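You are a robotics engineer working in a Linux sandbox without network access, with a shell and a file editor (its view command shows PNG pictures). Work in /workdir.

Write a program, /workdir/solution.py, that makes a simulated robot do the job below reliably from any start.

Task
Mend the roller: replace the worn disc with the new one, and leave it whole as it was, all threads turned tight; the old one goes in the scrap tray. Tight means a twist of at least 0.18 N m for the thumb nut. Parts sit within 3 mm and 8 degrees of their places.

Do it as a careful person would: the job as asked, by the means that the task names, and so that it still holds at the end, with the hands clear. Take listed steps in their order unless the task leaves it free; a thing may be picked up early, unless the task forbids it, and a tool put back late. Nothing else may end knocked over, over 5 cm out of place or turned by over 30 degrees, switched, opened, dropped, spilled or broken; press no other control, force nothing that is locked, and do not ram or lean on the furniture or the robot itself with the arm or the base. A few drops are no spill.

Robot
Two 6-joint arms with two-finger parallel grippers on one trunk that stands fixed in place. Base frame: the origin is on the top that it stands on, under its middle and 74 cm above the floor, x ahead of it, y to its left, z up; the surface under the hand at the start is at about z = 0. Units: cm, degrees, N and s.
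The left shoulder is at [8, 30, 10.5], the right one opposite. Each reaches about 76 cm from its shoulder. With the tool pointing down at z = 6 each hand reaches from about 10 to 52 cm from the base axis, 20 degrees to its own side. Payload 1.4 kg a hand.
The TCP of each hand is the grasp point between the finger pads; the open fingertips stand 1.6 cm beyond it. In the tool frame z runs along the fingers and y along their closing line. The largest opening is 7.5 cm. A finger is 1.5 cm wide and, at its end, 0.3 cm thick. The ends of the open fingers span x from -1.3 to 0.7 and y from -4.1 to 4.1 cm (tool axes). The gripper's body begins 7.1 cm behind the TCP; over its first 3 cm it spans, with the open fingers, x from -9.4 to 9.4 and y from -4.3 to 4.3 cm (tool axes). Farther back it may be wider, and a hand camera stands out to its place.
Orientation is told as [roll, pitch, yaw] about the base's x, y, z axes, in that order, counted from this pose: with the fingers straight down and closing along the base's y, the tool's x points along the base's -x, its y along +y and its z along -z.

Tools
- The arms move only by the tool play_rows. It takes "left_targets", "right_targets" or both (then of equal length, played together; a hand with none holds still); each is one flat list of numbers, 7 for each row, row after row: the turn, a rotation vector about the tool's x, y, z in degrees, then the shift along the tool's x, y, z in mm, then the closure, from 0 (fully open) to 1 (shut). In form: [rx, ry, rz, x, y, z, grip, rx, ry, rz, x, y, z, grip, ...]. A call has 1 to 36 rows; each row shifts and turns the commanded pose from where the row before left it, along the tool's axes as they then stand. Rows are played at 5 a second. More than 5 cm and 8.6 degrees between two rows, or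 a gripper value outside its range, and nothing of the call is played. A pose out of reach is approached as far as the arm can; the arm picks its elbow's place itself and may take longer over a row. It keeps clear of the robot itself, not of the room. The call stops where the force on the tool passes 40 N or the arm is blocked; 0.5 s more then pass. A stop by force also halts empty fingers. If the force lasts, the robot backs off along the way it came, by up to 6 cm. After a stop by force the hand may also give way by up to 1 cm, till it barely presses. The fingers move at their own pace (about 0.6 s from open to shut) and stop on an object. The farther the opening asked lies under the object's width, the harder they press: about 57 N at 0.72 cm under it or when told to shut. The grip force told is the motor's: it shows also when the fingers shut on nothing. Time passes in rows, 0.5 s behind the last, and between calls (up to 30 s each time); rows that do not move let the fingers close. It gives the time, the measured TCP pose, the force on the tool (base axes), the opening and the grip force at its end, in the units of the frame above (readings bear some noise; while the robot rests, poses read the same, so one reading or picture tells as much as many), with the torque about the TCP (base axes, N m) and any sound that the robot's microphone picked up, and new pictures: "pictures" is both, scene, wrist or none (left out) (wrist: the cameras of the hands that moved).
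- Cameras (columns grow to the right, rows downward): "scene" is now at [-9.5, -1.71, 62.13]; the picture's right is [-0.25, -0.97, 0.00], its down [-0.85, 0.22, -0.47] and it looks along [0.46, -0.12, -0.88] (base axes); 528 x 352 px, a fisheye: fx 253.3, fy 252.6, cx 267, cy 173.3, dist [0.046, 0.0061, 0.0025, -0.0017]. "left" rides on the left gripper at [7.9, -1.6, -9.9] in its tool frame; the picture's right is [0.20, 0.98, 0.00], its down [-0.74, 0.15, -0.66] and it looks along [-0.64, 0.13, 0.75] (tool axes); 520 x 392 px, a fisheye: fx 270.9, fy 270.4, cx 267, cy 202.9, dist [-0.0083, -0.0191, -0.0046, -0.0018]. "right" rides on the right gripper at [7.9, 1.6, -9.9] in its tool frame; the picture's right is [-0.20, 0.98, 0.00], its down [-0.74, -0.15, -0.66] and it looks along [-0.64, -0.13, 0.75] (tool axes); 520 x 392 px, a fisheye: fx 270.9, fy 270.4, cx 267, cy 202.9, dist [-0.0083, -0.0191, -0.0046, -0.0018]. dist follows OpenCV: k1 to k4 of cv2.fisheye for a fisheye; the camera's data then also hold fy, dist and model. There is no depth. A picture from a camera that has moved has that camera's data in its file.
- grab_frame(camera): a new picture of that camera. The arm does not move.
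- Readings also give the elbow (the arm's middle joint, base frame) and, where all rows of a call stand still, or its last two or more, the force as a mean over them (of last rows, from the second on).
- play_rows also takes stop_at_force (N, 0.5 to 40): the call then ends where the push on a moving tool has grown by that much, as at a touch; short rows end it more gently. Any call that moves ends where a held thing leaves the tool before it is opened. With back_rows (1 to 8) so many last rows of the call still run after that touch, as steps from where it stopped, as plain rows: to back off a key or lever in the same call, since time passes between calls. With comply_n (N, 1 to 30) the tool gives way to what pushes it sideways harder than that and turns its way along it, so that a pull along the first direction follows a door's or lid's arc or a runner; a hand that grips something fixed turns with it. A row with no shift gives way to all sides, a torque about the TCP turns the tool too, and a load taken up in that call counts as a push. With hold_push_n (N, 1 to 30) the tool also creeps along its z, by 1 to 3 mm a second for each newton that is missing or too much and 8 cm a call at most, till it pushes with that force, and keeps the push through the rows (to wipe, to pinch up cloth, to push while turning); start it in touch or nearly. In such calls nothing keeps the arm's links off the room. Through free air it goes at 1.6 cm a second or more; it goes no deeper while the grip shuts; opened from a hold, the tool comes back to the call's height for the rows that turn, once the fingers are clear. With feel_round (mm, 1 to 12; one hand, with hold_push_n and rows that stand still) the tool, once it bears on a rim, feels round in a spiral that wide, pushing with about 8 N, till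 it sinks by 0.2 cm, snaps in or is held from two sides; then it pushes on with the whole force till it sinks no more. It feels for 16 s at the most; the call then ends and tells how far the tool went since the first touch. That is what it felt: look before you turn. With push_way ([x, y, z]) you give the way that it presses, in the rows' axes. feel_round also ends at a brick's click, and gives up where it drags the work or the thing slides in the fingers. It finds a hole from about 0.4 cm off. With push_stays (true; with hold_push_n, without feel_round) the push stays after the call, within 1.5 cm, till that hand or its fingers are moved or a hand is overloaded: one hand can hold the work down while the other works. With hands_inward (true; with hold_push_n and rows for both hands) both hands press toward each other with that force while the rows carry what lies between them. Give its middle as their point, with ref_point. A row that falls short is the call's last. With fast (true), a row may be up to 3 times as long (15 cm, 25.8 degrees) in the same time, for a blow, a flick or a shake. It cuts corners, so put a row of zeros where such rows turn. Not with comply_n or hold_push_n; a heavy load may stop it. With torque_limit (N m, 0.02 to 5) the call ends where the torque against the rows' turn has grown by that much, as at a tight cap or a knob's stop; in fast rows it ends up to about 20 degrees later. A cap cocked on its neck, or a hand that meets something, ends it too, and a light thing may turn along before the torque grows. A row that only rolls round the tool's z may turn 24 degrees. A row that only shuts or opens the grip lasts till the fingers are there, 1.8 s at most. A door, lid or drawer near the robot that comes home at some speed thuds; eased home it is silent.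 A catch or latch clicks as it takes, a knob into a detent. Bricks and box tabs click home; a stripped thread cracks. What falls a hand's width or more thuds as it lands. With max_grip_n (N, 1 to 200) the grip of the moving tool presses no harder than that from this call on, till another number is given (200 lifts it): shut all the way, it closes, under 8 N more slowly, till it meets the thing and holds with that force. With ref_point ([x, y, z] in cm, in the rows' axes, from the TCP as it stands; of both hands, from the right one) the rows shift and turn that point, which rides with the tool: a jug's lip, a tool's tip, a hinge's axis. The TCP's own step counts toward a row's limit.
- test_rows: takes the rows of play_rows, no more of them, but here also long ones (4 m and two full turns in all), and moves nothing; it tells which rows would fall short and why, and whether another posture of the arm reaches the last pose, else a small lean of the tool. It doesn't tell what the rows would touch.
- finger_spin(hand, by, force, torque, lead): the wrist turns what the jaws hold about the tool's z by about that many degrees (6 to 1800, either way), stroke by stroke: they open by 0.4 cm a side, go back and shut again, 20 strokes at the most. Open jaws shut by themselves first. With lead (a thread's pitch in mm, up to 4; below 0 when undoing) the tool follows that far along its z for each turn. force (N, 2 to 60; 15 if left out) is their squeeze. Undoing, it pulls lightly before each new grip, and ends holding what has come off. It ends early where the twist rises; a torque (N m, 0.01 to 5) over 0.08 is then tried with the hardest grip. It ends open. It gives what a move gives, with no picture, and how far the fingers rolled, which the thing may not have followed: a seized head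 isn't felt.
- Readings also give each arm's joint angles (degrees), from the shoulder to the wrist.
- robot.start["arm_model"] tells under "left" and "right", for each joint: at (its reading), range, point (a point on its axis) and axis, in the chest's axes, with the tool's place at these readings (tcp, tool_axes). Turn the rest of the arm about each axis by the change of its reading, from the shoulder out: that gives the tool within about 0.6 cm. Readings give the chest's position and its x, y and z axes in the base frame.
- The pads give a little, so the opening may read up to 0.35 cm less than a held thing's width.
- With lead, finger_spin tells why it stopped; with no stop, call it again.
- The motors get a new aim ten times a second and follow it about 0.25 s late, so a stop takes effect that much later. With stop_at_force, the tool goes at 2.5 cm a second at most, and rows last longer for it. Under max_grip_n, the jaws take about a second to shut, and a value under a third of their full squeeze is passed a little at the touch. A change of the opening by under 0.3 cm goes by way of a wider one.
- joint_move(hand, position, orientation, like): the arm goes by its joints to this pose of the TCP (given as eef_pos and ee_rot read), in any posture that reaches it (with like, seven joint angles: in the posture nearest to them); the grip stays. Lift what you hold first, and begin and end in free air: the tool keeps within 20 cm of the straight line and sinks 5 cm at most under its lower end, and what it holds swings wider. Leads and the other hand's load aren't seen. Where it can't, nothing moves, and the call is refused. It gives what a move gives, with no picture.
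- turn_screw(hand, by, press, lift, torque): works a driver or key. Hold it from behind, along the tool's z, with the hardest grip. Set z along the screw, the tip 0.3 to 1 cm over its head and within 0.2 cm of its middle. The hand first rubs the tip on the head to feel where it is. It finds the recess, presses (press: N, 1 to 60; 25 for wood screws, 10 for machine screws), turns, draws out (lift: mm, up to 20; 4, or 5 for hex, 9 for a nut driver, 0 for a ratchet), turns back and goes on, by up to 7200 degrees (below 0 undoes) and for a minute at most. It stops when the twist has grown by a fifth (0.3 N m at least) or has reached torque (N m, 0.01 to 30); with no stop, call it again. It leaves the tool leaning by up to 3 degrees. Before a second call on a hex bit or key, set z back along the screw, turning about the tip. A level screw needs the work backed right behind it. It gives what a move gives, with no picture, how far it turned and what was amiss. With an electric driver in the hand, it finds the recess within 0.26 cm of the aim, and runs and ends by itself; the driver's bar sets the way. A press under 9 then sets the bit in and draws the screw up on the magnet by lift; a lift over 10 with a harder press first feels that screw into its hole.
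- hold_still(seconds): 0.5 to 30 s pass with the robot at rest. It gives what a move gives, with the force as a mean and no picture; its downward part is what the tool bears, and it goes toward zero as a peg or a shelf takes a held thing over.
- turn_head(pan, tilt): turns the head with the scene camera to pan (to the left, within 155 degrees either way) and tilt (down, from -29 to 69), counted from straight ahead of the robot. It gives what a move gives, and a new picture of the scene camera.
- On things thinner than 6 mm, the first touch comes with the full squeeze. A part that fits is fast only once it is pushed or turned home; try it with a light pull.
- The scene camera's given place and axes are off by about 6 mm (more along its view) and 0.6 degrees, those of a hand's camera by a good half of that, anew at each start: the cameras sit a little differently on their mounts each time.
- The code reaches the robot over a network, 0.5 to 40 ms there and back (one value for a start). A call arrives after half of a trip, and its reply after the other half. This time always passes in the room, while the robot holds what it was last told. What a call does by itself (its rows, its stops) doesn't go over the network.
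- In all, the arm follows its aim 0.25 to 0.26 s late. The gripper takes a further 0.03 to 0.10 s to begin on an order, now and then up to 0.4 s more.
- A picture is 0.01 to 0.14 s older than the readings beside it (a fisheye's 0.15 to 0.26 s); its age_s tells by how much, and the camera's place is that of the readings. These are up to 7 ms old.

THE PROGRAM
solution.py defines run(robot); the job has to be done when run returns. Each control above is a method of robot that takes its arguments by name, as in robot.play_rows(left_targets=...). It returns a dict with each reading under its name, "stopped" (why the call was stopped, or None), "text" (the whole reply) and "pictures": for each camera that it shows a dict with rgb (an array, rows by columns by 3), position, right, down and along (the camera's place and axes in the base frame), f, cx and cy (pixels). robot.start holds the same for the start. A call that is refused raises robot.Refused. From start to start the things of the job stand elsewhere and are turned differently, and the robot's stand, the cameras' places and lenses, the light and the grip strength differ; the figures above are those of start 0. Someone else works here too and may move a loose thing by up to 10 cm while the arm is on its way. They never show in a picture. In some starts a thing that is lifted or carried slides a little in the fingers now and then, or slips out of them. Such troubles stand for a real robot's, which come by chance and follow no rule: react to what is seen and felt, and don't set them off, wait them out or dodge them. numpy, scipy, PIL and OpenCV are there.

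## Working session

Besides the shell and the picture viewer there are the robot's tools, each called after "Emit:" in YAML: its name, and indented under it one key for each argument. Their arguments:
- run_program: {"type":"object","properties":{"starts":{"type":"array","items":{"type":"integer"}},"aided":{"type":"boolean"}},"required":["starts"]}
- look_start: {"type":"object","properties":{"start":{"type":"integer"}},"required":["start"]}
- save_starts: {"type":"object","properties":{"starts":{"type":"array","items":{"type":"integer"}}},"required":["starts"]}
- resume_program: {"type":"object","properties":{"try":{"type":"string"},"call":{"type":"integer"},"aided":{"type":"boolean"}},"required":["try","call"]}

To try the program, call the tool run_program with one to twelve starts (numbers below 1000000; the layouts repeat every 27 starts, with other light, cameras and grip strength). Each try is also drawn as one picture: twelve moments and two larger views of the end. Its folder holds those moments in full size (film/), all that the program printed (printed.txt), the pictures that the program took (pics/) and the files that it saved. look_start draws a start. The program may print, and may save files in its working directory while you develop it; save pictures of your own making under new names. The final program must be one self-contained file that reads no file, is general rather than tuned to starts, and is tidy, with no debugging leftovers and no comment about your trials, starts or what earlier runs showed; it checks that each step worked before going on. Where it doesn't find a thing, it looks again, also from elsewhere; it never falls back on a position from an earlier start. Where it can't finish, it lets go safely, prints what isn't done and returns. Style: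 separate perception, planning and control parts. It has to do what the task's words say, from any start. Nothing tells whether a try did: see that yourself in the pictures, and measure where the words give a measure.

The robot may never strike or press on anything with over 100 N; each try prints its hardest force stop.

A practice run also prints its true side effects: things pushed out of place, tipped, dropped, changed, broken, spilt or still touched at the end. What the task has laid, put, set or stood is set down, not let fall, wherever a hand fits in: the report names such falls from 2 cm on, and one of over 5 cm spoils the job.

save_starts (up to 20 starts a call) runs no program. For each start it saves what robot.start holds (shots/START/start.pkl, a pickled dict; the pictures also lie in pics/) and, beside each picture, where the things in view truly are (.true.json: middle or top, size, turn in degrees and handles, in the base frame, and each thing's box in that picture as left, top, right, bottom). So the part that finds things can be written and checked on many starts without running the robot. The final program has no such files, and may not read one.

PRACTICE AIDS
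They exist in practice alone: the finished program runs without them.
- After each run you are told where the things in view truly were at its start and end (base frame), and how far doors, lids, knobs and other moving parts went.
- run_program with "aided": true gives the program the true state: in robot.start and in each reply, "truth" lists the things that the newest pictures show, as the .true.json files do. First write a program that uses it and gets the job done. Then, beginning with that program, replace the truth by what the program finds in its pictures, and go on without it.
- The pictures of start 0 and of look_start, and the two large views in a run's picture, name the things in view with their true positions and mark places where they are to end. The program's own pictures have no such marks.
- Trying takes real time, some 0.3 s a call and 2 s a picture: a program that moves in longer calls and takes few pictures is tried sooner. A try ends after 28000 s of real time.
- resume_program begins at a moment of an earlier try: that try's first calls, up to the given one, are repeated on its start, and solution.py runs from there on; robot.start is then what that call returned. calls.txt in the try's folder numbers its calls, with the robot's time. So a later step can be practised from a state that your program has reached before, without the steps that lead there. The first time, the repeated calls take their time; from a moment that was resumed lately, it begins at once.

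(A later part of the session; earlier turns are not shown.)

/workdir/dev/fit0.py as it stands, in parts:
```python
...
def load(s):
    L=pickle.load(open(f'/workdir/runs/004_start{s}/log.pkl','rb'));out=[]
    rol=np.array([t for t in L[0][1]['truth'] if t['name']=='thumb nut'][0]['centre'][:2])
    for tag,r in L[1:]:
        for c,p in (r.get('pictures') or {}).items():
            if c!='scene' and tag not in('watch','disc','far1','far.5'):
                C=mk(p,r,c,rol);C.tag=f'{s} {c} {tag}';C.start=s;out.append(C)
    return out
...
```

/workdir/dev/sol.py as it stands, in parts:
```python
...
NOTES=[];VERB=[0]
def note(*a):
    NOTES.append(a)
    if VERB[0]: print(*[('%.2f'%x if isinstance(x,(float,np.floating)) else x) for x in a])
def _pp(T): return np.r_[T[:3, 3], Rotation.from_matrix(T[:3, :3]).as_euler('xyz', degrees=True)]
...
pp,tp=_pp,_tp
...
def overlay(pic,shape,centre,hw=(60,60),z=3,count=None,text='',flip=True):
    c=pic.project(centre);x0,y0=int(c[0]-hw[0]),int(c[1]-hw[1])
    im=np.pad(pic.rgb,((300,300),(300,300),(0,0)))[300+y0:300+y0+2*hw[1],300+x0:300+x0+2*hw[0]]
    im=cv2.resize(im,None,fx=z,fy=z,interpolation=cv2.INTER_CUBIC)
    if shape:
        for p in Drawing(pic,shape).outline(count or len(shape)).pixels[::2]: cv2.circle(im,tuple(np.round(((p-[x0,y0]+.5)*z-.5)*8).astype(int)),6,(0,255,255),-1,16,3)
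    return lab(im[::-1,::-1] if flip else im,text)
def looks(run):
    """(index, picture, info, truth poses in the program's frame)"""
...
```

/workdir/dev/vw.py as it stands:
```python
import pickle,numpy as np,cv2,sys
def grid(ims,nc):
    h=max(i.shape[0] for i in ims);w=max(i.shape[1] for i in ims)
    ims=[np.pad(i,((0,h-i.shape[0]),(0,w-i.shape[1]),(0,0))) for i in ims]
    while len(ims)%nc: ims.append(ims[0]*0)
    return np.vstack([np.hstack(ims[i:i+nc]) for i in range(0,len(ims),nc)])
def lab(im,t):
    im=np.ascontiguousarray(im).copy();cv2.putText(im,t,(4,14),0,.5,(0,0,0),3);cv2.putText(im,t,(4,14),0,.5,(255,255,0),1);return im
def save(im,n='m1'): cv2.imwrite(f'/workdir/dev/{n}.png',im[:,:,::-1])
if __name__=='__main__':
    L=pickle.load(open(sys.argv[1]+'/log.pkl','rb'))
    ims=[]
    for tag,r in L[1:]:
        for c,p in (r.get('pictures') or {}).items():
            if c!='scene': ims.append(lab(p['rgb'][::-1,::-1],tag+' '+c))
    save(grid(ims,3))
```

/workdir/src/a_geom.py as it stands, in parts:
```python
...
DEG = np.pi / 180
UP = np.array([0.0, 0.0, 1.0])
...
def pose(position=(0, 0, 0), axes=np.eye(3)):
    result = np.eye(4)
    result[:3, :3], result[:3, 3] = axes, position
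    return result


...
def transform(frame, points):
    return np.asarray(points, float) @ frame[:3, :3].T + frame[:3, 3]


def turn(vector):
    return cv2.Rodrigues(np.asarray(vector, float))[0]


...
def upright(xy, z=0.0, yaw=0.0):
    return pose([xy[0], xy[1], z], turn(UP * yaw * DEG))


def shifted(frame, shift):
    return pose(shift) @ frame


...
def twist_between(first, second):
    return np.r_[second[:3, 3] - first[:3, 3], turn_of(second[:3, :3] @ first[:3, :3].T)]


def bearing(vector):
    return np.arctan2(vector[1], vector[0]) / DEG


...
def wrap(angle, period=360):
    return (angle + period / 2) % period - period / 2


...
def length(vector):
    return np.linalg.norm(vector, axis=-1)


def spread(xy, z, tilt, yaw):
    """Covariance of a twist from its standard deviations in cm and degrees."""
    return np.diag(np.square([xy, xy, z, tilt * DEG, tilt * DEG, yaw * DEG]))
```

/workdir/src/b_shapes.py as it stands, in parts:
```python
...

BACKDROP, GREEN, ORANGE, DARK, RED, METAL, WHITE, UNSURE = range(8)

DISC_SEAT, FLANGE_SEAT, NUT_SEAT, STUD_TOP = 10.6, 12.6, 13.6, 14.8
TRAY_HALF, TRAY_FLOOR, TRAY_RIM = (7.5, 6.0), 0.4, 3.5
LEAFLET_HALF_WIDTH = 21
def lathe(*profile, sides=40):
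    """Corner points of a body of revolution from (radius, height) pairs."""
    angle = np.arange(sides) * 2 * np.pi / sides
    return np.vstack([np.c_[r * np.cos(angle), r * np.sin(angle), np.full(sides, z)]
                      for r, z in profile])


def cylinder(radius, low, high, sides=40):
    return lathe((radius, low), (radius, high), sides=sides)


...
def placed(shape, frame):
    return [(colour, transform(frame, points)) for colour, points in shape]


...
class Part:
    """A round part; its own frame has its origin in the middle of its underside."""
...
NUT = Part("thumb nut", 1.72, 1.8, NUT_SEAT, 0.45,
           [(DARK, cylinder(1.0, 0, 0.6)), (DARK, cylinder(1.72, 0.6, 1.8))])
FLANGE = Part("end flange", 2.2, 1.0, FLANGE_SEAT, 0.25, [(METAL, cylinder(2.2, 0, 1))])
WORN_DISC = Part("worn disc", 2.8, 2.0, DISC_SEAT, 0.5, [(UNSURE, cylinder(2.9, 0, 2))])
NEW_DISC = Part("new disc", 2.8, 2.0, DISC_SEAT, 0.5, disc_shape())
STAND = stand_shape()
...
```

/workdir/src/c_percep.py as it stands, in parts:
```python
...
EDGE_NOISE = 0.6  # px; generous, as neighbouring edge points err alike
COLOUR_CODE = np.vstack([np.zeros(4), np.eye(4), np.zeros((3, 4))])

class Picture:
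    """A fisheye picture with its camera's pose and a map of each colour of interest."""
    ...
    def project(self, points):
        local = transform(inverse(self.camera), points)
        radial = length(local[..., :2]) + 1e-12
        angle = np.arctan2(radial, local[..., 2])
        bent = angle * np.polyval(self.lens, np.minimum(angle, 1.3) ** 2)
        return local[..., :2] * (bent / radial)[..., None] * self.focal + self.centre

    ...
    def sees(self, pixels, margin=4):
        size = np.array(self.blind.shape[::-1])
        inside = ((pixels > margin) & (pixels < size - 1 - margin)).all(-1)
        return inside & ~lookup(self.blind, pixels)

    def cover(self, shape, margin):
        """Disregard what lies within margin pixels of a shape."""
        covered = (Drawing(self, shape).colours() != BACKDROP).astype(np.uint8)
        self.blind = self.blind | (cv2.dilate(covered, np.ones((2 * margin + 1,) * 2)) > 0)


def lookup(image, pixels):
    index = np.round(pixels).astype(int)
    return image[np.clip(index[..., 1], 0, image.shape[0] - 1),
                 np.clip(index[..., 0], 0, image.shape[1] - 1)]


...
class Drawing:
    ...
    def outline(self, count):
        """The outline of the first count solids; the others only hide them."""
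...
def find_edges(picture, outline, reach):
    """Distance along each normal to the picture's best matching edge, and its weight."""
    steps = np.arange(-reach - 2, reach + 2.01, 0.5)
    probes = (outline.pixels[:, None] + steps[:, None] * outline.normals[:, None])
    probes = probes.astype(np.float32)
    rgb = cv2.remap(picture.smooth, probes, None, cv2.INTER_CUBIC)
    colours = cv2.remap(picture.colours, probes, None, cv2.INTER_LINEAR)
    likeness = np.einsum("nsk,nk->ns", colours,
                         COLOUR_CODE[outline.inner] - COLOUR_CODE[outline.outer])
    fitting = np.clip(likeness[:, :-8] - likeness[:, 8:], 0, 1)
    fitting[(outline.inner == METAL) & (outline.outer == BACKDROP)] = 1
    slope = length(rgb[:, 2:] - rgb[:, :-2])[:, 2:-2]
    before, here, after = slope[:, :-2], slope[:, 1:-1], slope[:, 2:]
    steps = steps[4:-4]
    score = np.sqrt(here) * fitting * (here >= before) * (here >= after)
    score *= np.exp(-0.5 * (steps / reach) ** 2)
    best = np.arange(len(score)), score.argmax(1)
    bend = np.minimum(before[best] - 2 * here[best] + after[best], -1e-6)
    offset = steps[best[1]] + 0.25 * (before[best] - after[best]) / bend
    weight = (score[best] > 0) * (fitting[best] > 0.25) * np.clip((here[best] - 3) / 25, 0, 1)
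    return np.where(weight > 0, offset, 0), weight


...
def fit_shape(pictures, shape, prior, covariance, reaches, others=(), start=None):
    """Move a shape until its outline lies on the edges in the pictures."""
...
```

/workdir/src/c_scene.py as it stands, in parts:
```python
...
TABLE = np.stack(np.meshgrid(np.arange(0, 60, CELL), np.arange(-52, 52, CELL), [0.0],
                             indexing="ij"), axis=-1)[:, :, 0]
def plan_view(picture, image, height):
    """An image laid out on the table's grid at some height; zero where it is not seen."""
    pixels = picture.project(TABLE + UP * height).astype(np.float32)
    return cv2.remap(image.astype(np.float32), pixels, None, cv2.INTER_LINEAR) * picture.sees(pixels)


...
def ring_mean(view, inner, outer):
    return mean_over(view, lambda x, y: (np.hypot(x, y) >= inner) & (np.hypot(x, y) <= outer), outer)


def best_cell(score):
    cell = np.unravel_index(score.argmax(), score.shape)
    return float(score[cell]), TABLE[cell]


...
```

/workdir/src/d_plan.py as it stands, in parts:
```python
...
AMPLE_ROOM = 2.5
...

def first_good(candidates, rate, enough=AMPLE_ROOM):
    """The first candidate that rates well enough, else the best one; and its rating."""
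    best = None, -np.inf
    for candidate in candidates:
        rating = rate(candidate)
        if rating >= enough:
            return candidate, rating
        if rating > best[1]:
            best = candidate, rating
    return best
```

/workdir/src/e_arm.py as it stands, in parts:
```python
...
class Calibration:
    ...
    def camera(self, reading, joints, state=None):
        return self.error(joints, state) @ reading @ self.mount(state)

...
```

View /workdir/dev/m1.png

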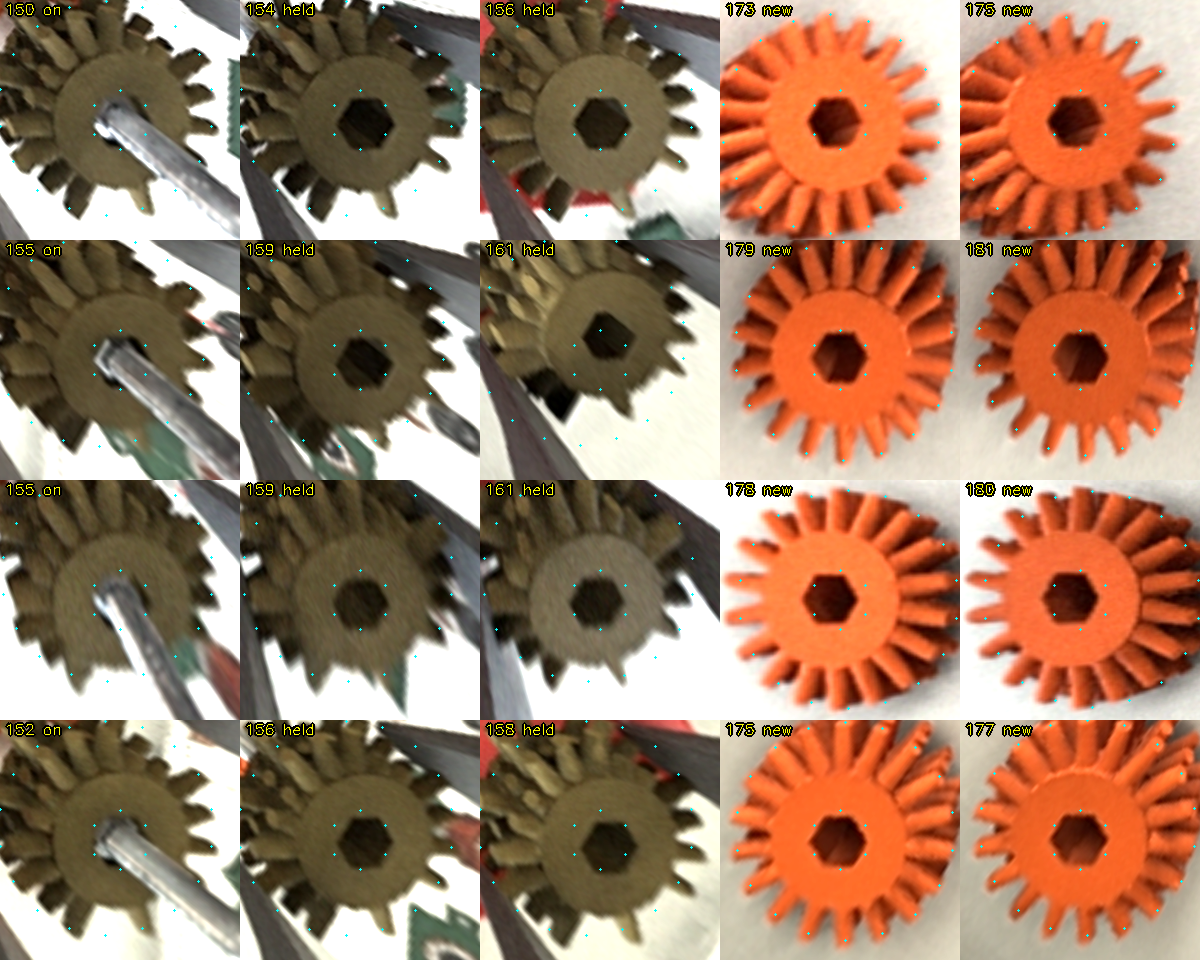

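```bash
cd /workdir/dev; sed -i 's/10.6, 12.6, 13.6, 14.8/10.6, 12.6, 13.6, 15.0/' ../src/b_shapes.py; cat > t_part.py <<'E'
from sol import *
rng=np.random.default_rng(0);ims=[]
for part in (NUT,FLANGE,NEW_DISC):
 for r in ('006_start0','006_start13','006_start3','006_start24'):
  for i,p,c,T in looks(r):
    if part.name not in T or part.name in c['mounted']: continue
    F=T[part.name];d=length(F[:2,3]-c['tool'][:2,3])
    if d>2 or 13<F[2,3]<14.5: continue
    held=c['load']==part.name
    yaw=bearing(c['tool'][:3,1])-90;R=turn(UP*yaw*DEG)
    pr=shifted(F,R@[.2,.1,-.2])
    others=[]
    if F[2,3]>14:
        others=placed([(UNSURE,cylinder(.5,12.6,15.1))],c['stand'])
    f=fit_shape([p],part.shape,pr,spread(.5,.5,.3,5 if part is NEW_DISC else .01),(8,5,3,2,2),others)
    print(part.name,r[4:],i,'held' if held else 'free','z %.1f'%F[2,3],c['located'],f.matched,'%.2f'%f.share,(f.frame[:3,3]-F[:3,3])@R,np.sqrt(np.diag(R.T@f.covariance[:3,:3]@R)),'%.1f'%wrap(pp(f.frame)[5]-pp(F)[5]))
    if r in('006_start13','006_start3'): ims.append(overlay(p,placed(part.shape,f.frame),f.frame[:3,3]+UP*part.height/2,(55,45),2.5,text=str(i)))
save(grid(ims,6))
E
python3 t_part.py
```

```text
thumb nut start0 104 held z 16.1 True 51 0.98 [-0.14  0.03  0.12] [0.04 0.01 0.03] -0.0
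thumb nut start0 109 held z 6.0 True 32 0.52 [ 0.23  0.03 -0.33] [0.18 0.04 0.2 ] 0.0
thumb nut start0 115 free z -0.0 True 63 0.61 [-0.16 -0.    0.06] [0.05 0.01 0.03] 0.0
thumb nut start0 117 free z -0.0 True 68 0.82 [-0.03  0.   -0.01] [0.04 0.01 0.05] -0.0
thumb nut start13 106 held z 15.9 True 54 0.87 [ 0.07 -0.03  0.02] [0.03 0.01 0.03] -0.0
thumb nut start13 111 held z 6.1 True 71 1.00 [-0.01  0.02 -0.01] [0.03 0.01 0.02] -0.0
thumb nut start13 118 free z 0.0 True 83 0.70 [-0.03  0.01  0.05] [0.03 0.01 0.02] -0.0
thumb nut start13 120 free z 0.0 True 90 0.98 [0.01 0.02 0.  ] [0.03 0.01 0.04] -0.0
thumb nut start3 106 held z 16.1 True 58 1.00 [-0.01  0.07  0.07] [0.03 0.01 0.03] -0.0
thumb nut start3 111 held z 6.2 True 68 0.99 [-0.1   0.02 -0.02] [0.03 0.01 0.03] -0.0
thumb nut start3 117 free z -0.0 True 74 0.67 [-0.12  0.06  0.06] [0.04 0.01 0.03] -0.0
thumb nut start3 119 free z -0.0 True 83 0.95 [-0.04  0.04 -0.02] [0.03 0.01 0.04] 0.0
thumb nut start24 105 held z 16.2 True 45 0.88 [-0.16  0.    0.17] [0.05 0.02 0.04] -0.0
thumb nut start24 110 held z 6.1 True 59 0.98 [-0.13 -0.02  0.14] [0.05 0.02 0.04] -0.0
thumb nut start24 115 free z -0.0 True 62 0.61 [-0.12 -0.04  0.07] [0.06 0.01 0.04] -0.0
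thumb nut start24 117 free z -0.0 True 67 0.82 [-0.03 -0.05 -0.02] [0.04 0.01 0.05] 0.0
end flange start0 126 held z 12.6 True 68 0.77 [-0.02 -0.07  0.07] [0.04 0.01 0.04] 0.0
end flange start0 128 held z 16.1 True 60 0.75 [-0.07  0.02  0.14] [0.04 0.01 0.04] 0.0
end flange start0 133 held z 6.2 True 66 0.76 [ 0.02 -0.04 -0.  ] [0.04 0.02 0.04] -0.0
end flange start0 139 free z -0.0 True 121 0.98 [-0.02 -0.08  0.09] [0.02 0.01 0.02] 0.0
end flange start0 141 free z -0.0 True 91 0.91 [ 0.02 -0.04  0.03] [0.03 0.01 0.04] -0.0
end flange start13 132 held z 12.6 True 76 0.76 [ 0.05 -0.04  0.05] [0.03 0.01 0.03] -0.0
end flange start13 134 held z 15.9 True 78 0.86 [ 0.06 -0.01 -0.04] [0.04 0.01 0.03] 0.0
end flange start13 139 held z 5.9 True 88 0.88 [ 0.07 -0.02 -0.01] [0.04 0.01 0.03] 0.0
end flange start13 145 free z 0.0 True 118 0.87 [-0.02  0.04  0.03] [0.02 0.01 0.02] -0.0
end flange start13 147 free z 0.0 True 93 0.85 [-0.03  0.01  0.02] [0.03 0.01 0.04] 0.0
end flange start3 129 held z 12.6 True 84 0.88 [-0.   -0.01  0.06] [0.03 0.01 0.03] 0.0
end flange start3 131 held z 16.4 True 76 0.86 [ 0.13  0.   -0.06] [0.03 0.01 0.03] -0.0
end flange start3 136 held z 6.4 True 83 0.86 [-0.03 -0.06 -0.02] [0.03 0.01 0.03] 0.0
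end flange start3 142 free z -0.0 True 107 0.80 [-0.04 -0.05  0.09] [0.02 0.01 0.02] -0.0
end flange start3 144 free z -0.0 True 92 0.88 [ 0.04 -0.04  0.01] [0.03 0.01 0.04] -0.0
end flange start24 128 held z 12.6 True 83 0.93 [-0.06 -0.02  0.05] [0.03 0.01 0.03] -0.0
end flange start24 130 held z 16.2 True 78 0.96 [-0.13 -0.01  0.07] [0.04 0.01 0.03] -0.0
end flange start24 135 held z 5.9 True 86 0.97 [ 0.09 -0.02  0.02] [0.03 0.01 0.03] 0.0
end flange start24 140 free z -0.0 True 108 0.90 [ 0.05 -0.04  0.08] [0.03 0.01 0.02] -0.0
end flange start24 142 free z -0.0 True 28 0.31 [ 1.15  0.13 -1.  ] [0.07 0.02 0.1 ] 0.0
new disc start0 173 free z -0.0 True 155 0.84 [-0.12  0.02 -0.04] [0.03 0.01 0.04] 0.4
new disc start0 175 free z -0.0 True 195 0.89 [-0.11  0.04 -0.02] [0.02 0.01 0.02] 0.2
new disc start13 179 free z 0.0 True 168 0.84 [-0.1  -0.02  0.05] [0.02 0.01 0.03] -0.1
new disc start13 181 free z 0.0 True 208 0.90 [-0.08 -0.01  0.02] [0.02 0.01 0.02] 0.0
new disc start3 178 free z -0.0 False 161 0.85 [ 0.24 -0.08  0.  ] [0.02 0.01 0.04] -0.1
new disc start3 180 free z -0.0 False 196 0.88 [ 0.16 -0.09  0.08] [0.02 0.01 0.02] -0.0
new disc start24 175 free z -0.0 True 170 0.92 [-0.   -0.04  0.05] [0.03 0.01 0.04] 0.1
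new disc start24 177 free z -0.0 True 207 0.95 [-0.05 -0.03  0.05] [0.02 0.01 0.02] 0.0
```

View /workdir/dev/m1.png

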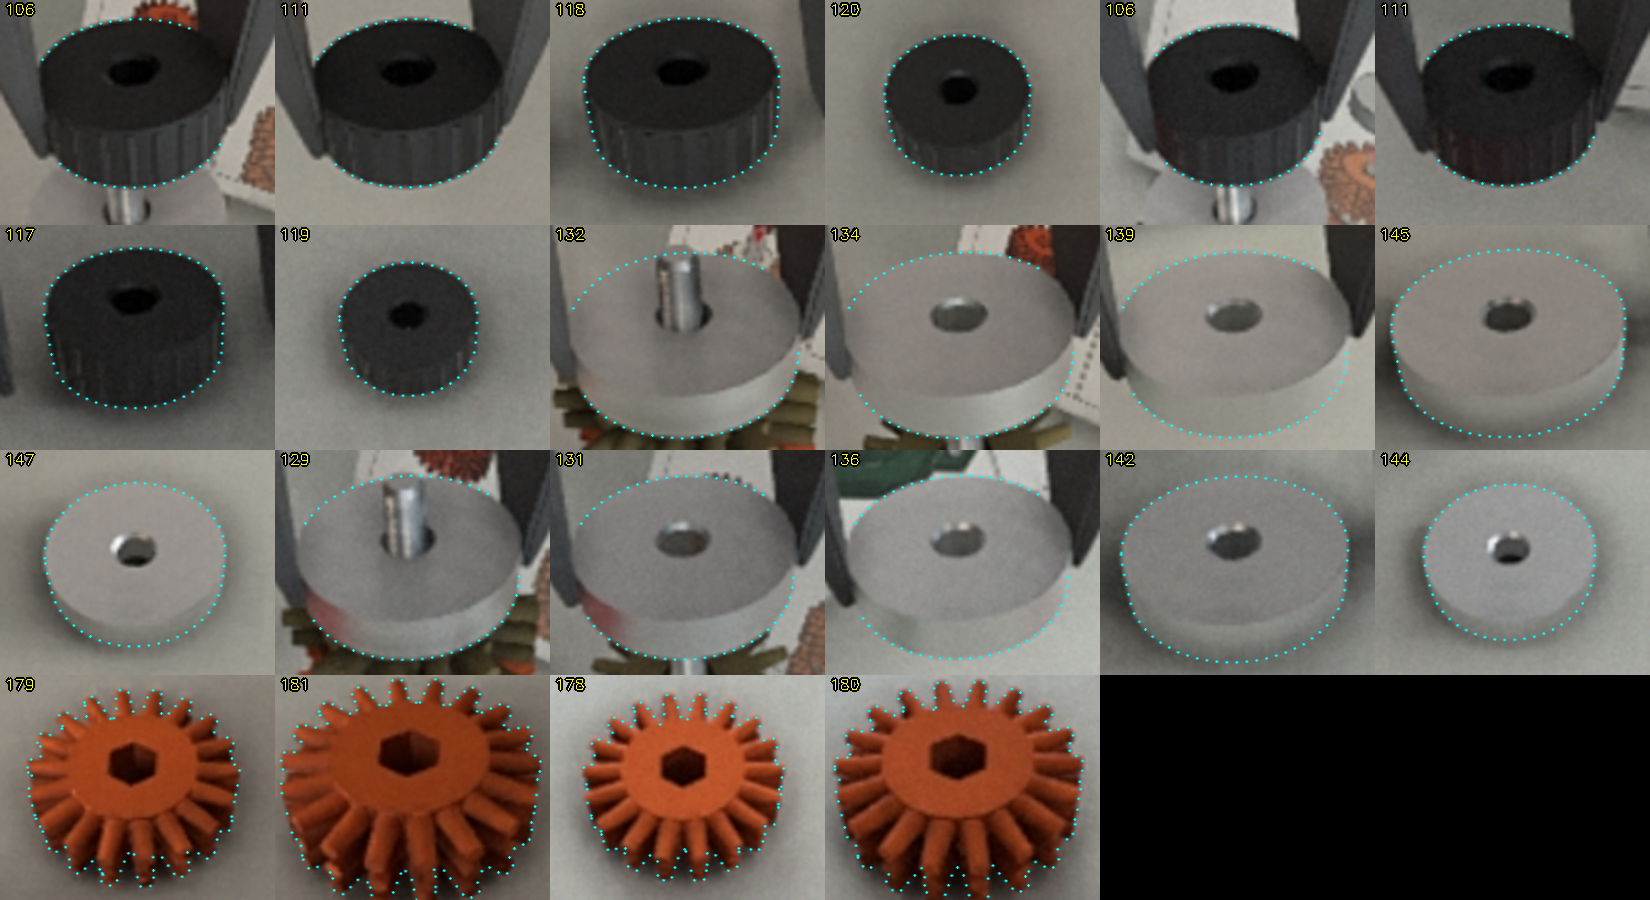

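```bash
cd /workdir; python3 - <<'E'
s=open('src/b_shapes.py').read()
s=s.replace('''FLANGE = Part("end flange", 2.2, 1.0, FLANGE_SEAT, 0.25, [(METAL, cylinder(2.2, 0, 1))])''',
'''FLANGE = Part("end flange", 2.2, 1.0, FLANGE_SEAT, 0.25,
              [(METAL, cylinder(2.2, 0, 1)), (WHITE, cylinder(2.2, 1, 1))])''')
s=s.replace('DISC_SEAT, 0.5, [(UNSURE','DISC_SEAT, 0.7, [(UNSURE')
open('src/b_shapes.py','w').write(s)
s=open('src/c_percep.py').read()
s=s.replace('''    likeness = np.einsum("nsk,nk->ns", colours,
                         COLOUR_CODE[outline.inner] - COLOUR_CODE[outline.outer])
''','''    contrast = COLOUR_CODE[outline.inner] - COLOUR_CODE[outline.outer]
    likeness = np.einsum("nsk,nk->ns", colours, contrast)
''')
s=s.replace('''    fitting[(outline.inner == METAL) & (outline.outer == BACKDROP)] = 1
''','''    fitting[np.isin(outline.inner, (METAL, SHINE)) & ~contrast.any(1)] = 1
''')
s=s.replace("np.zeros((3, 4))])","np.zeros((4, 4))])")
open('src/c_percep.py','w').write(s)
s=open('src/b_shapes.py').read()
s=s.replace("METAL, WHITE, UNSURE = range(8)","METAL, SHINE, WHITE, UNSURE = range(9)").replace("(WHITE, cylinder(2.2, 1, 1))","(SHINE, cylinder(2.2, 1, 1))")
open('src/b_shapes.py','w').write(s)
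E
cd dev; python3 t_part.py | grep flange; python3 -c "
from sol import *
ims=[]
for r in ('006_start0','006_start13','006_start3','006_start24'):
    L=pickle.load(open(f'/workdir/runs/{r}/log.pkl','rb'))
    P=[Picture([l for l in L if l[0]=='turn_head'][1][2]['pictures']['scene'])]
    P+=[p for i,p,c,T in looks(r) if c['mounted']==['worn disc'] and not c['load'] and 5<c['tool'][2,3]<10]
    for p in P:
        v=np.dstack([plan_view(p,p.rgb[...,c],1) for c in range(3)]).astype(np.uint8)
        R,G,B=np.moveaxis(p.balanced,2,0)
        m=plan_view(p,np.clip(((.3*R+.7*B)-G)/(G+.05)/.08,-1,1)*.5+.5,1)
        m=np.dstack([m*255]*3).astype(np.uint8)
        ims+=[lab(v[::-1,::-1],r),m[::-1,::-1]]
save(grid(ims,4))
"
```

```text
end flange start0 126 held z 12.6 True 99 0.77 [-0.05 -0.07  0.1 ] [0.04 0.01 0.04] 0.0
end flange start0 128 held z 16.1 True 100 0.83 [-0.07  0.01  0.15] [0.04 0.01 0.04] 0.0
end flange start0 133 held z 6.2 True 92 0.72 [ 0.01 -0.04  0.  ] [0.04 0.02 0.04] 0.0
end flange start0 139 free z -0.0 True 152 0.93 [-0.03 -0.08  0.1 ] [0.02 0.01 0.02] -0.0
end flange start0 141 free z -0.0 True 123 0.95 [ 0.01 -0.04  0.04] [0.03 0.01 0.04] -0.0
end flange start13 132 held z 12.6 True 111 0.76 [ 0.03 -0.04  0.07] [0.03 0.01 0.03] -0.0
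end flange start13 134 held z 15.9 True 118 0.86 [ 0.03 -0.   -0.01] [0.03 0.01 0.03] -0.0
end flange start13 139 held z 5.9 True 126 0.86 [ 0.03 -0.03  0.01] [0.03 0.01 0.03] 0.0
end flange start13 145 free z 0.0 True 157 0.86 [-0.03  0.04  0.03] [0.02 0.01 0.02] -0.0
end flange start13 147 free z 0.0 True 118 0.84 [-0.04  0.02  0.03] [0.03 0.01 0.04] 0.0
end flange start3 129 held z 12.6 True 123 0.87 [-0.02 -0.01  0.08] [0.03 0.01 0.03] -0.0
end flange start3 131 held z 16.4 True 116 0.89 [ 0.11  0.01 -0.04] [0.03 0.01 0.03] -0.0
end flange start3 136 held z 6.4 True 124 0.89 [-0.04 -0.07 -0.01] [0.03 0.01 0.03] 0.0
end flange start3 142 free z -0.0 True 145 0.82 [-0.03 -0.05  0.08] [0.02 0.01 0.02] -0.0
end flange start3 144 free z -0.0 True 122 0.91 [ 0.01 -0.04  0.03] [0.03 0.01 0.04] 0.0
end flange start24 128 held z 12.6 True 113 0.88 [-0.06 -0.02  0.05] [0.03 0.01 0.03] -0.0
end flange start24 130 held z 16.2 True 114 0.94 [-0.14 -0.01  0.07] [0.04 0.01 0.03] 0.0
end flange start24 135 held z 5.9 True 117 0.91 [ 0.08 -0.02  0.02] [0.03 0.01 0.03] 0.0
end flange start24 140 free z -0.0 True 148 0.92 [ 0.05 -0.05  0.08] [0.03 0.01 0.02] -0.0
end flange start24 142 free z -0.0 True 111 0.86 [ 0.03 -0.08  0.08] [0.03 0.01 0.04] 0.0
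```

View /workdir/dev/m1.png

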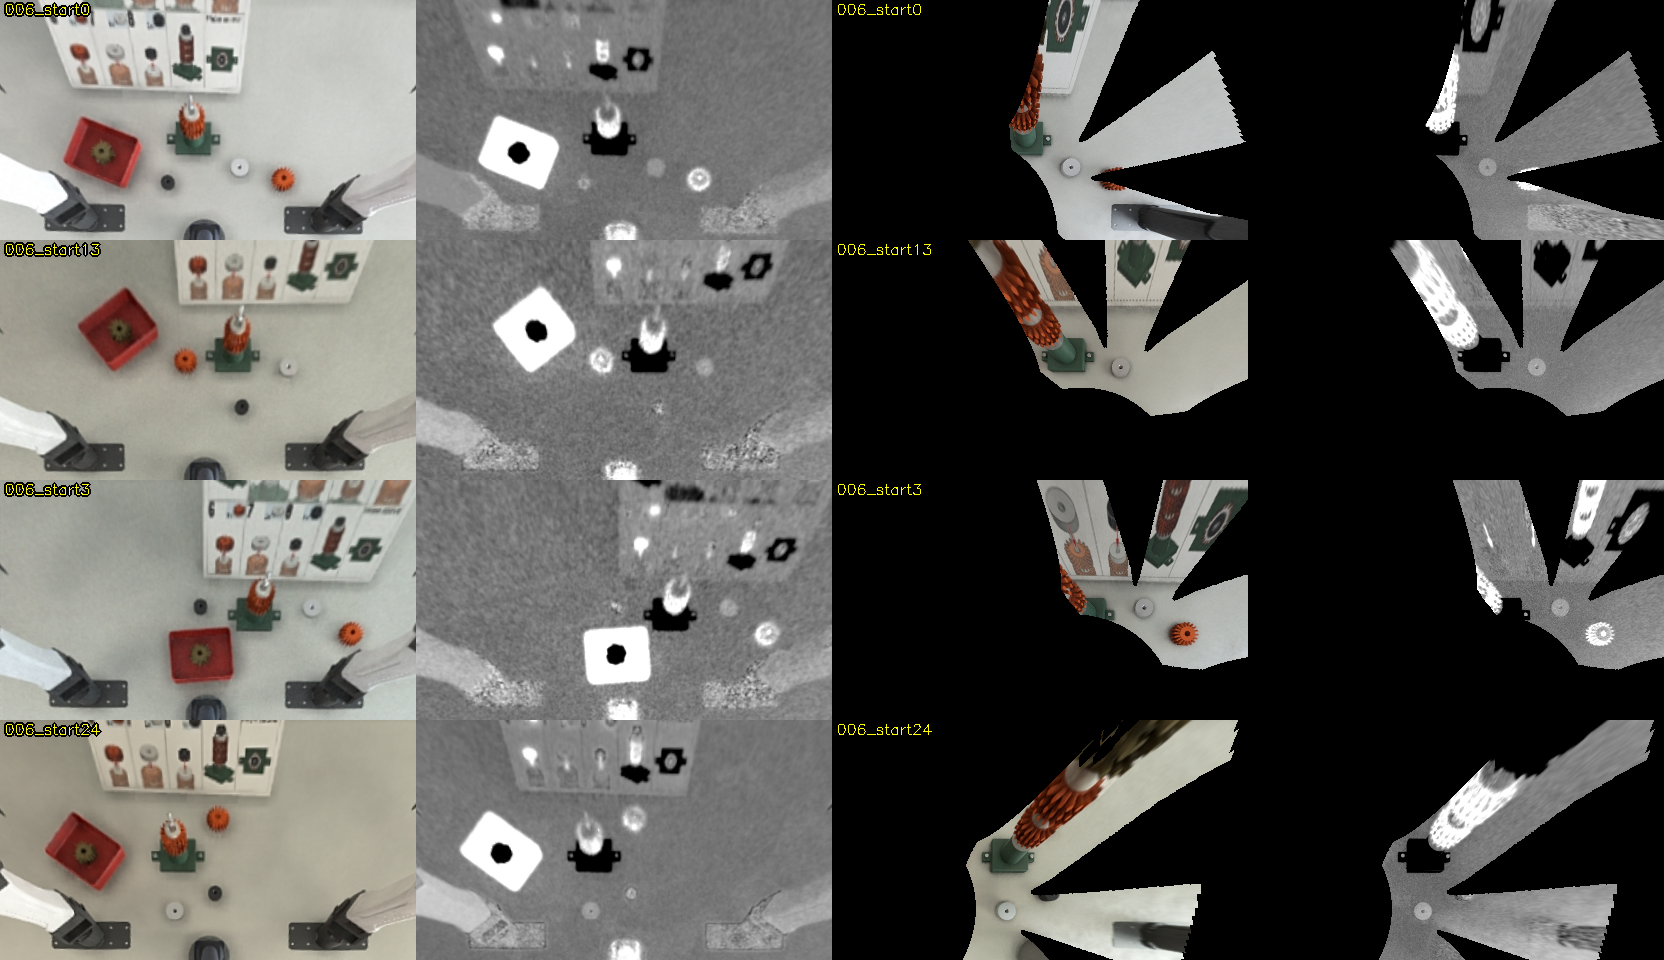

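```bash
cd /workdir; cat > src/c_things.py <<'E'
def likeness(picture, part):
    """How much each pixel has the part's colour."""
    r, g, b = np.moveaxis(picture.balanced, 2, 0)
    green, warm, _, red = np.moveaxis(picture.colours, 2, 0)
    olive = np.clip(((g - b) / (g + b + 0.1) - 0.05) / 0.08, 0, 1)
    if part is NEW_DISC:
        return warm - red
    if part is WORN_DISC:
        return olive * (1 - warm) * (1 - green)
    if part is NUT:
        return np.clip((0.55 - picture.balanced.max(2)) / 0.2, 0, 1) * (1 - green) * (1 - olive)
    tint = (0.3 * r + 0.7 * b - g) / (g + 0.05)  # bare metal is less green than the bench
    return np.clip(tint / 0.035, -1, 1.5) * (picture.balanced.min(2) > 0.55) * (tint < 0.12)


def face_points(radii, height, count=72):
    return lathe(*[(radius, height) for radius in radii], sides=count).reshape(-1, count, 3)


def colour_match(picture, part, frame):
    """How much of the part's colour there is where its top face would be."""
    pixels = picture.project(transform(frame, face_points((0.9, 1.15, 1.4), part.height)))
    seen = picture.sees(pixels)
    return lookup(likeness(picture, part), pixels)[seen].mean() if seen.mean() > 0.3 else 0.0


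def bore_yaw(picture, frame):
    """Where the corners of a disc's hexagonal bore point, in the disc's frame."""
    points = face_points(np.arange(0.3, 1.1, 0.03), NEW_DISC.height)
    pixels = picture.project(transform(frame, points)).astype(np.float32)
    red = cv2.remap(picture.smooth[..., 0], pixels, None, cv2.INTER_LINEAR)
    extent = np.clip((0.92 - red / np.median(red[-4:])) / 0.2, 0, 1).sum(0)
    return -np.angle(np.fft.rfft(extent)[6]) / 6 / DEG


def fit_part(picture, part, guess, shift, tilt, others=()):
    """A part's pose if it is seen within about shift cm and tilt degrees of a guess."""
    if part is WORN_DISC:  # too ragged for an outline
        return guess if colour_match(picture, part, guess) > 0.5 else None
    keyed = part is NEW_DISC
    covariance = spread(shift, shift, tilt, 8 if keyed else 0.01)
    fits = (fit_shape([picture], part.shape, guess @ upright((0, 0), 0, yaw), covariance,
                      reaches, others)
            for reaches in ((5, 3, 2, 2), (16, 12, 8, 5, 3, 2, 2))
            for yaw in ((0, 7, -7) if keyed else (0,)))
    fit, share = first_good(fits, lambda candidate: candidate.share, 0.75)
    note('fit', part.name, fit.matched, share, colour_match(picture, part, fit.frame), _pp(fit.frame), twist_between(guess, fit.frame)[:3], bore_yaw(picture, fit.frame) if keyed else '')  #DEV
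    if share < 0.5 or fit.matched < 12 or colour_match(picture, part, fit.frame) < 0.3:
        return None
    if keyed:  # the bore's corners point at gaps between the spokes, which are seen more exactly
        return fit.frame @ upright((0, 0), 0, 20 * round(bore_yaw(picture, fit.frame) / 20))
    return fit.frame


def find_part(picture, part):
    """The pose of a part that lies anywhere on the table, or None."""
    view = plan_view(picture, likeness(picture, part), 0.65 * part.height)
    score = (ring_mean(view, 0.5, 0.9 * part.radius)
             - np.maximum(ring_mean(view, part.radius + 0.5, part.radius + 2), 0))
    for _ in range(4):
        strength, point = best_cell(score)
        note('blob', part.name, strength, point)  #DEV
        if strength < 0.3:
            break
        frame = fit_part(picture, part, upright(point), 0.5, 0.5)
        if frame is not None and abs(frame[2, 3]) < 1.5:
            return frame
        score[length(TABLE - point) < 2 * part.radius] = 0
    return None


E
python3 - <<'E'
s=open('/workdir/src/d_plan.py').read()
i=s.index('def first_good');fg=s[i:];s=s[:i]
open('/workdir/src/d_plan.py','w').write(s)
a=open('/workdir/src/a_geom.py').read()
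open('/workdir/src/a_geom.py','w').write(a+fg.replace('enough=AMPLE_ROOM','enough'))
b=open('/workdir/src/b_shapes.py').read()
b=b.rstrip('\n')+'''
LEAFLET = [(UNSURE, np.array([[x, side * (LEAFLET_HALF_WIDTH + 1), z] for side in (-1, 1)
                              for x, z in ((0.5, 0), (13.5, 26.5), (19.5, 0))]))]


'''
open('/workdir/src/b_shapes.py','w').write(b)
E
cd dev; cat > t_find.py <<'E'
from sol import *
for r in sys.argv[1:]:
  for i,p,c,T in looks(r):
    if c['mounted'] and len(c['mounted'])>2: continue
    p.cover(placed(STAND+[(UNSURE,cylinder(2.9,10,15))],c['stand']),3)
    if 'roller leaflet' in T: p.cover(placed(LEAFLET,T['roller leaflet']@pose([-9.65,0,0])),0)
    for part in (NUT,FLANGE,NEW_DISC,WORN_DISC):
        if c['load']==part.name: continue
        F=T.get(part.name);vis=0 if F is None or F[2,3]>1 else p.sees(p.project(transform(F,face_points([part.radius],part.height)))).mean()
        NOTES.clear();f=find_part(p,part)
        if f is None and vis<.7: continue
        e=None if f is None or F is None else np.r_[f[:3,3]-F[:3,3],wrap(pp(f)[5]-pp(F)[5],60)*(part is NEW_DISC)]
        bad=e is None or length(e[:2])>.7 or abs(e[3])>3
        if bad or part is WORN_DISC: print(r[4:],i,part.name,'vis %.1f'%vis,'d %.0f'%(0 if F is None else length(F[:3,3]-p.camera[:3,3])),e,None if f is None else f[:3,3],[('%.2f'%n[2],) if n[0]=='blob' else (n[2],'%.2f %.2f'%n[3:5]) for n in NOTES])
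E
python3 t_find.py 006_start0 006_start3 > o1.txt & python3 t_find.py 006_start13 006_start24 > o2.txt; wait; cat o1.txt o2.txt | tr -d "'" | cut -c1-200
```

```text
start0 71 thumb nut vis 0.0 d 15 [ 26.61  -4.65 -13.73  -0.  ] [52.1  -1.1   0.27] [(0.74,), (19, 0.83 0.98)]
start0 71 end flange vis 0.0 d 16 [-18.38 -38.5  -12.66   0.  ] [  7.1  -34.95  -0.06] [(0.51,), (21, 0.57 0.93)]
start0 104 end flange vis 0.0 d 18 [-21.45 -24.6  -12.51   0.  ] [  4.03 -21.06   0.09] [(0.62,), (26, 0.54 0.84)]
start0 115 new disc vis 0.7 d 37 [ 0.17 -0.62 -0.12 19.93] [ 15.25 -19.34  -0.12] [(0.76,), (57, 0.97 0.97)]
start0 120 end flange vis 0.0 d 18 [-21.42 -24.02 -12.8    0.  ] [  4.06 -20.48  -0.2 ] [(0.58,), (26, 0.52 0.79)]
start0 124 end flange vis 0.0 d 15 [-21.13 -23.73 -12.68   0.  ] [  4.35 -20.19  -0.09] [(0.61,), (25, 0.50 0.88)]
start0 141 thumb nut vis 0.0 d 17 [ 39.19 -16.06   0.6   -0.  ] [53.35 -6.17  0.6 ] [(0.61,), (8, 0.17 0.95), (0.58,), (3, 0.12 0.99), (0.49,), (12, 0.40 0.68), (0.44,), (16, 0.50 0.63)]
start0 145 end flange vis 1.0 d 32 [-13.9  -13.2    0.05   0.  ] [  4.22 -21.16   0.05] [(0.63,), (25, 0.50 0.78)]
start0 150 end flange vis 1.0 d 28 [-13.59 -12.72   0.13   0.  ] [  4.54 -20.68   0.13] [(0.64,), (35, 0.69 0.89)]
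start0 152 end flange vis 1.0 d 28 [-13.86 -12.37  -0.2    0.  ] [  4.27 -20.33  -0.2 ] [(0.66,), (30, 0.59 0.90)]
start0 156 thumb nut vis 1.0 d 31 None None [(0.77,), (22, 0.44 0.62), (0.68,), (6, 0.12 0.99), (0.65,), (4, 0.31 0.00), (0.64,), (8, 0.19 0.89)]
start0 156 end flange vis 0.0 d 47 [-3.84 16.05 -0.42  0.  ] [14.28  8.09 -0.42] [(0.48,), (16, 0.17 0.39), (0.39,), (32, 0.52 0.41)]
start0 162 worn disc vis 1.0 d 15 [-0.13 -0.3  -0.4   0.  ] [21.25 25.5   0.  ] [(0.94,)]
start0 164 worn disc vis 1.0 d 19 [-0.13 -0.3  -0.4   0.  ] [21.25 25.5   0.  ] [(0.93,)]
start0 168 worn disc vis 0.9 d 24 [ 0.37 -0.05 -0.4   0.  ] [21.75 25.75  0.  ] [(0.84,)]
start0 175 thumb nut vis 0.7 d 39 [-0.22  0.76 -0.27 -0.  ] [13.95 10.66 -0.27] [(0.75,), (28, 0.93 0.86)]
start0 175 end flange vis 1.0 d 23 [-16.58   4.66  -0.11   0.  ] [ 1.55 -3.3  -0.11] [(0.61,), (34, 0.53 0.76)]
start3 157 end flange vis 0.2 d 32 [-19.63 -10.16  -0.2    0.  ] [  8.34 -36.33  -0.2 ] [(0.76,), (30, 0.43 0.93), (0.55,), (25, 0.50 0.91)]
start3 161 end flange vis 0.0 d 40 [ -7.73 -17.33   0.01   0.  ] [ 20.24 -43.49   0.01] [(0.59,), (22, 0.63 0.77)]
start3 161 new disc vis 0.7 d 49 [ -0.45  -1.28  -0.2  -10.41] [ 20.87 -37.01  -0.2 ] [(0.68,), (24, 0.75 0.87)]
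start3 167 thumb nut vis 0.5 d 13 [-0.41  1.18  0.65  0.  ] [27.61  3.02  0.65] [(0.69,), (14, 0.29 0.83), (0.68,), (14, 0.30 0.74), (0.63,), (4, 0.09 0.96), (0.61,), (47, 0.70 0.57)]
start3 167 end flange vis 0.0 d 38 [ -7.26 -20.56   0.03   0.  ] [ 20.7  -46.72   0.03] [(0.85,), (21, 0.78 0.82)]
start3 167 new disc vis 0.7 d 48 [-0.07 -2.31 -0.3   1.52] [ 21.24 -38.04  -0.31] [(0.71,), (19, 0.73 0.07), (0.68,), (32, 0.94 0.58)]
start3 167 worn disc vis 0.8 d 14 [-0.77 -0.75 -0.4   0.  ] [15.25  1.25  0.  ] [(0.78,)]
start3 169 end flange vis 0.0 d 40 [ -7.64 -17.4    0.03   0.  ] [ 20.33 -43.56   0.03] [(0.57,), (20, 0.53 0.67)]
start3 169 new disc vis 0.7 d 49 [ 0.03 -1.18 -0.18  0.56] [ 21.34 -36.91  -0.18] [(0.70,), (25, 0.96 0.88)]
start3 169 worn disc vis 1.0 d 18 [-0.27 -0.25 -0.4   0.  ] [15.75  1.75  0.  ] [(0.94,)]
start3 173 worn disc vis 0.6 d 22 [ 0.23 -0.5  -0.4   0.  ] [16.25  1.5   0.  ] [(0.63,)]
start13 108 end flange vis 0.0 d 27 [-21.02 -43.94 -12.38   0.  ] [ 10.34 -50.52   0.22] [(0.43,), (15, 0.48 0.89), (0.42,), (13, 0.30 0.67), (0.40,), (17, 0.35 0.76), (0.33,), (18, 0.60 0.89)]
start13 136 thumb nut vis 1.0 d 30 None None [(0.73,), (42, 0.82 0.23), (0.66,), (13, 0.32 0.18), (0.61,), (14, 0.40 0.91), (0.57,), (0, 0.00 1.00)]
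start13 136 end flange vis 0.0 d 27 [-22.98 -40.31 -16.11   0.  ] [  8.38 -46.98  -0.21] [(0.43,), (22, 0.43 0.72), (0.42,), (16, 0.50 0.90)]
start13 168 worn disc vis 1.0 d 14 [ 0.44  0.47 -0.4   0.  ] [37.25 21.25  0.  ] [(0.92,)]
start13 170 worn disc vis 1.0 d 18 [ 0.19  0.47 -0.4   0.  ] [37.   21.25  0.  ] [(0.96,)]
start13 174 thumb nut vis 1.0 d 30 None None [(0.74,), (42, 0.82 0.26), (0.65,), (13, 0.33 0.21), (0.60,), (10, 0.30 0.88), (0.57,), (0, 0.00 1.00)]
start13 174 end flange vis 0.4 d 42 [-18.3  -29.97   0.18  -0.  ] [  9.83 -50.31   0.18] [(0.44,), (17, 0.59 0.85)]
start13 174 worn disc vis 0.8 d 30 [ 0.94  0.22 -0.4   0.  ] [37.75 21.    0.  ] [(0.70,)]
start13 179 worn disc vis 1.0 d 28 [ 0.19  0.47 -0.4   0.  ] [37.   21.25  0.  ] [(0.94,)]
start13 181 worn disc vis 1.0 d 26 [ 0.19  0.97 -0.4   0.  ] [37.   21.75  0.  ] [(0.85,)]
start24 71 end flange vis 0.0 d 16 [-21.97 -57.76 -12.36   0.  ] [  4.19 -50.39   0.24] [(0.61,), (14, 0.52 1.11)]
start24 105 end flange vis 0.0 d 18 [-21.41 -29.21 -12.9    0.  ] [  4.75 -21.84  -0.3 ] [(0.40,), (22, 0.51 0.68)]
start24 120 end flange vis 0.0 d 18 [-21.52 -29.43 -12.6    0.  ] [  4.64 -22.06  -0.  ] [(0.42,), (25, 0.56 0.71)]
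start24 126 end flange vis 0.0 d 15 [-17.61 -57.64 -12.02   0.  ] [  8.55 -50.27   0.58] [(0.45,), (21, 0.68 0.53)]
start24 152 end flange vis 0.0 d 22 [ -4.04 -58.61   0.35  -0.  ] [  8.13 -50.41   0.35] [(0.59,), (16, 0.55 0.83)]
start24 154 end flange vis 0.0 d 23 [ -8.89 -32.32   0.04  -0.  ] [  3.28 -24.12   0.04] [(0.57,), (14, 0.47 0.84), (0.52,), (17, 0.50 0.81)]
start24 158 thumb nut vis 0.4 d 39 [-0.08  2.01  0.19  0.  ] [16.3   0.07  0.19] [(0.86,), (17, 0.74 0.69)]
start24 158 end flange vis 0.5 d 31 [-0.04 -0.7   0.54 -0.  ] [12.13  7.5   0.54] [(0.78,), (20, 0.59 1.05)]
start24 164 new disc vis 0.2 d 43 [  0.79  -0.4   -0.23 -23.87] [35.65 -3.12 -0.23] [(0.61,), (12, 0.63 0.85)]
start24 164 worn disc vis 1.0 d 15 [ 0.62 -0.27 -0.4  -0.  ] [27. 30.  0.] [(0.96,)]
start24 166 thumb nut vis 0.4 d 39 [-0.14  2.21  0.4   0.  ] [16.24  0.28  0.4 ] [(0.77,), (13, 0.62 0.66)]
start24 166 worn disc vis 1.0 d 20 [ 0.37 -0.02 -0.4  -0.  ] [26.75 30.25  0.  ] [(0.95,)]
start24 168 end flange vis 0.0 d 28 [ -7.79 -30.52  -0.05  -0.  ] [  4.38 -22.32  -0.05] [(0.41,), (23, 0.52 0.68)]
start24 170 worn disc vis 1.0 d 31 [ 0.37  0.23 -0.4  -0.  ] [26.75 30.5   0.  ] [(0.95,)]
```

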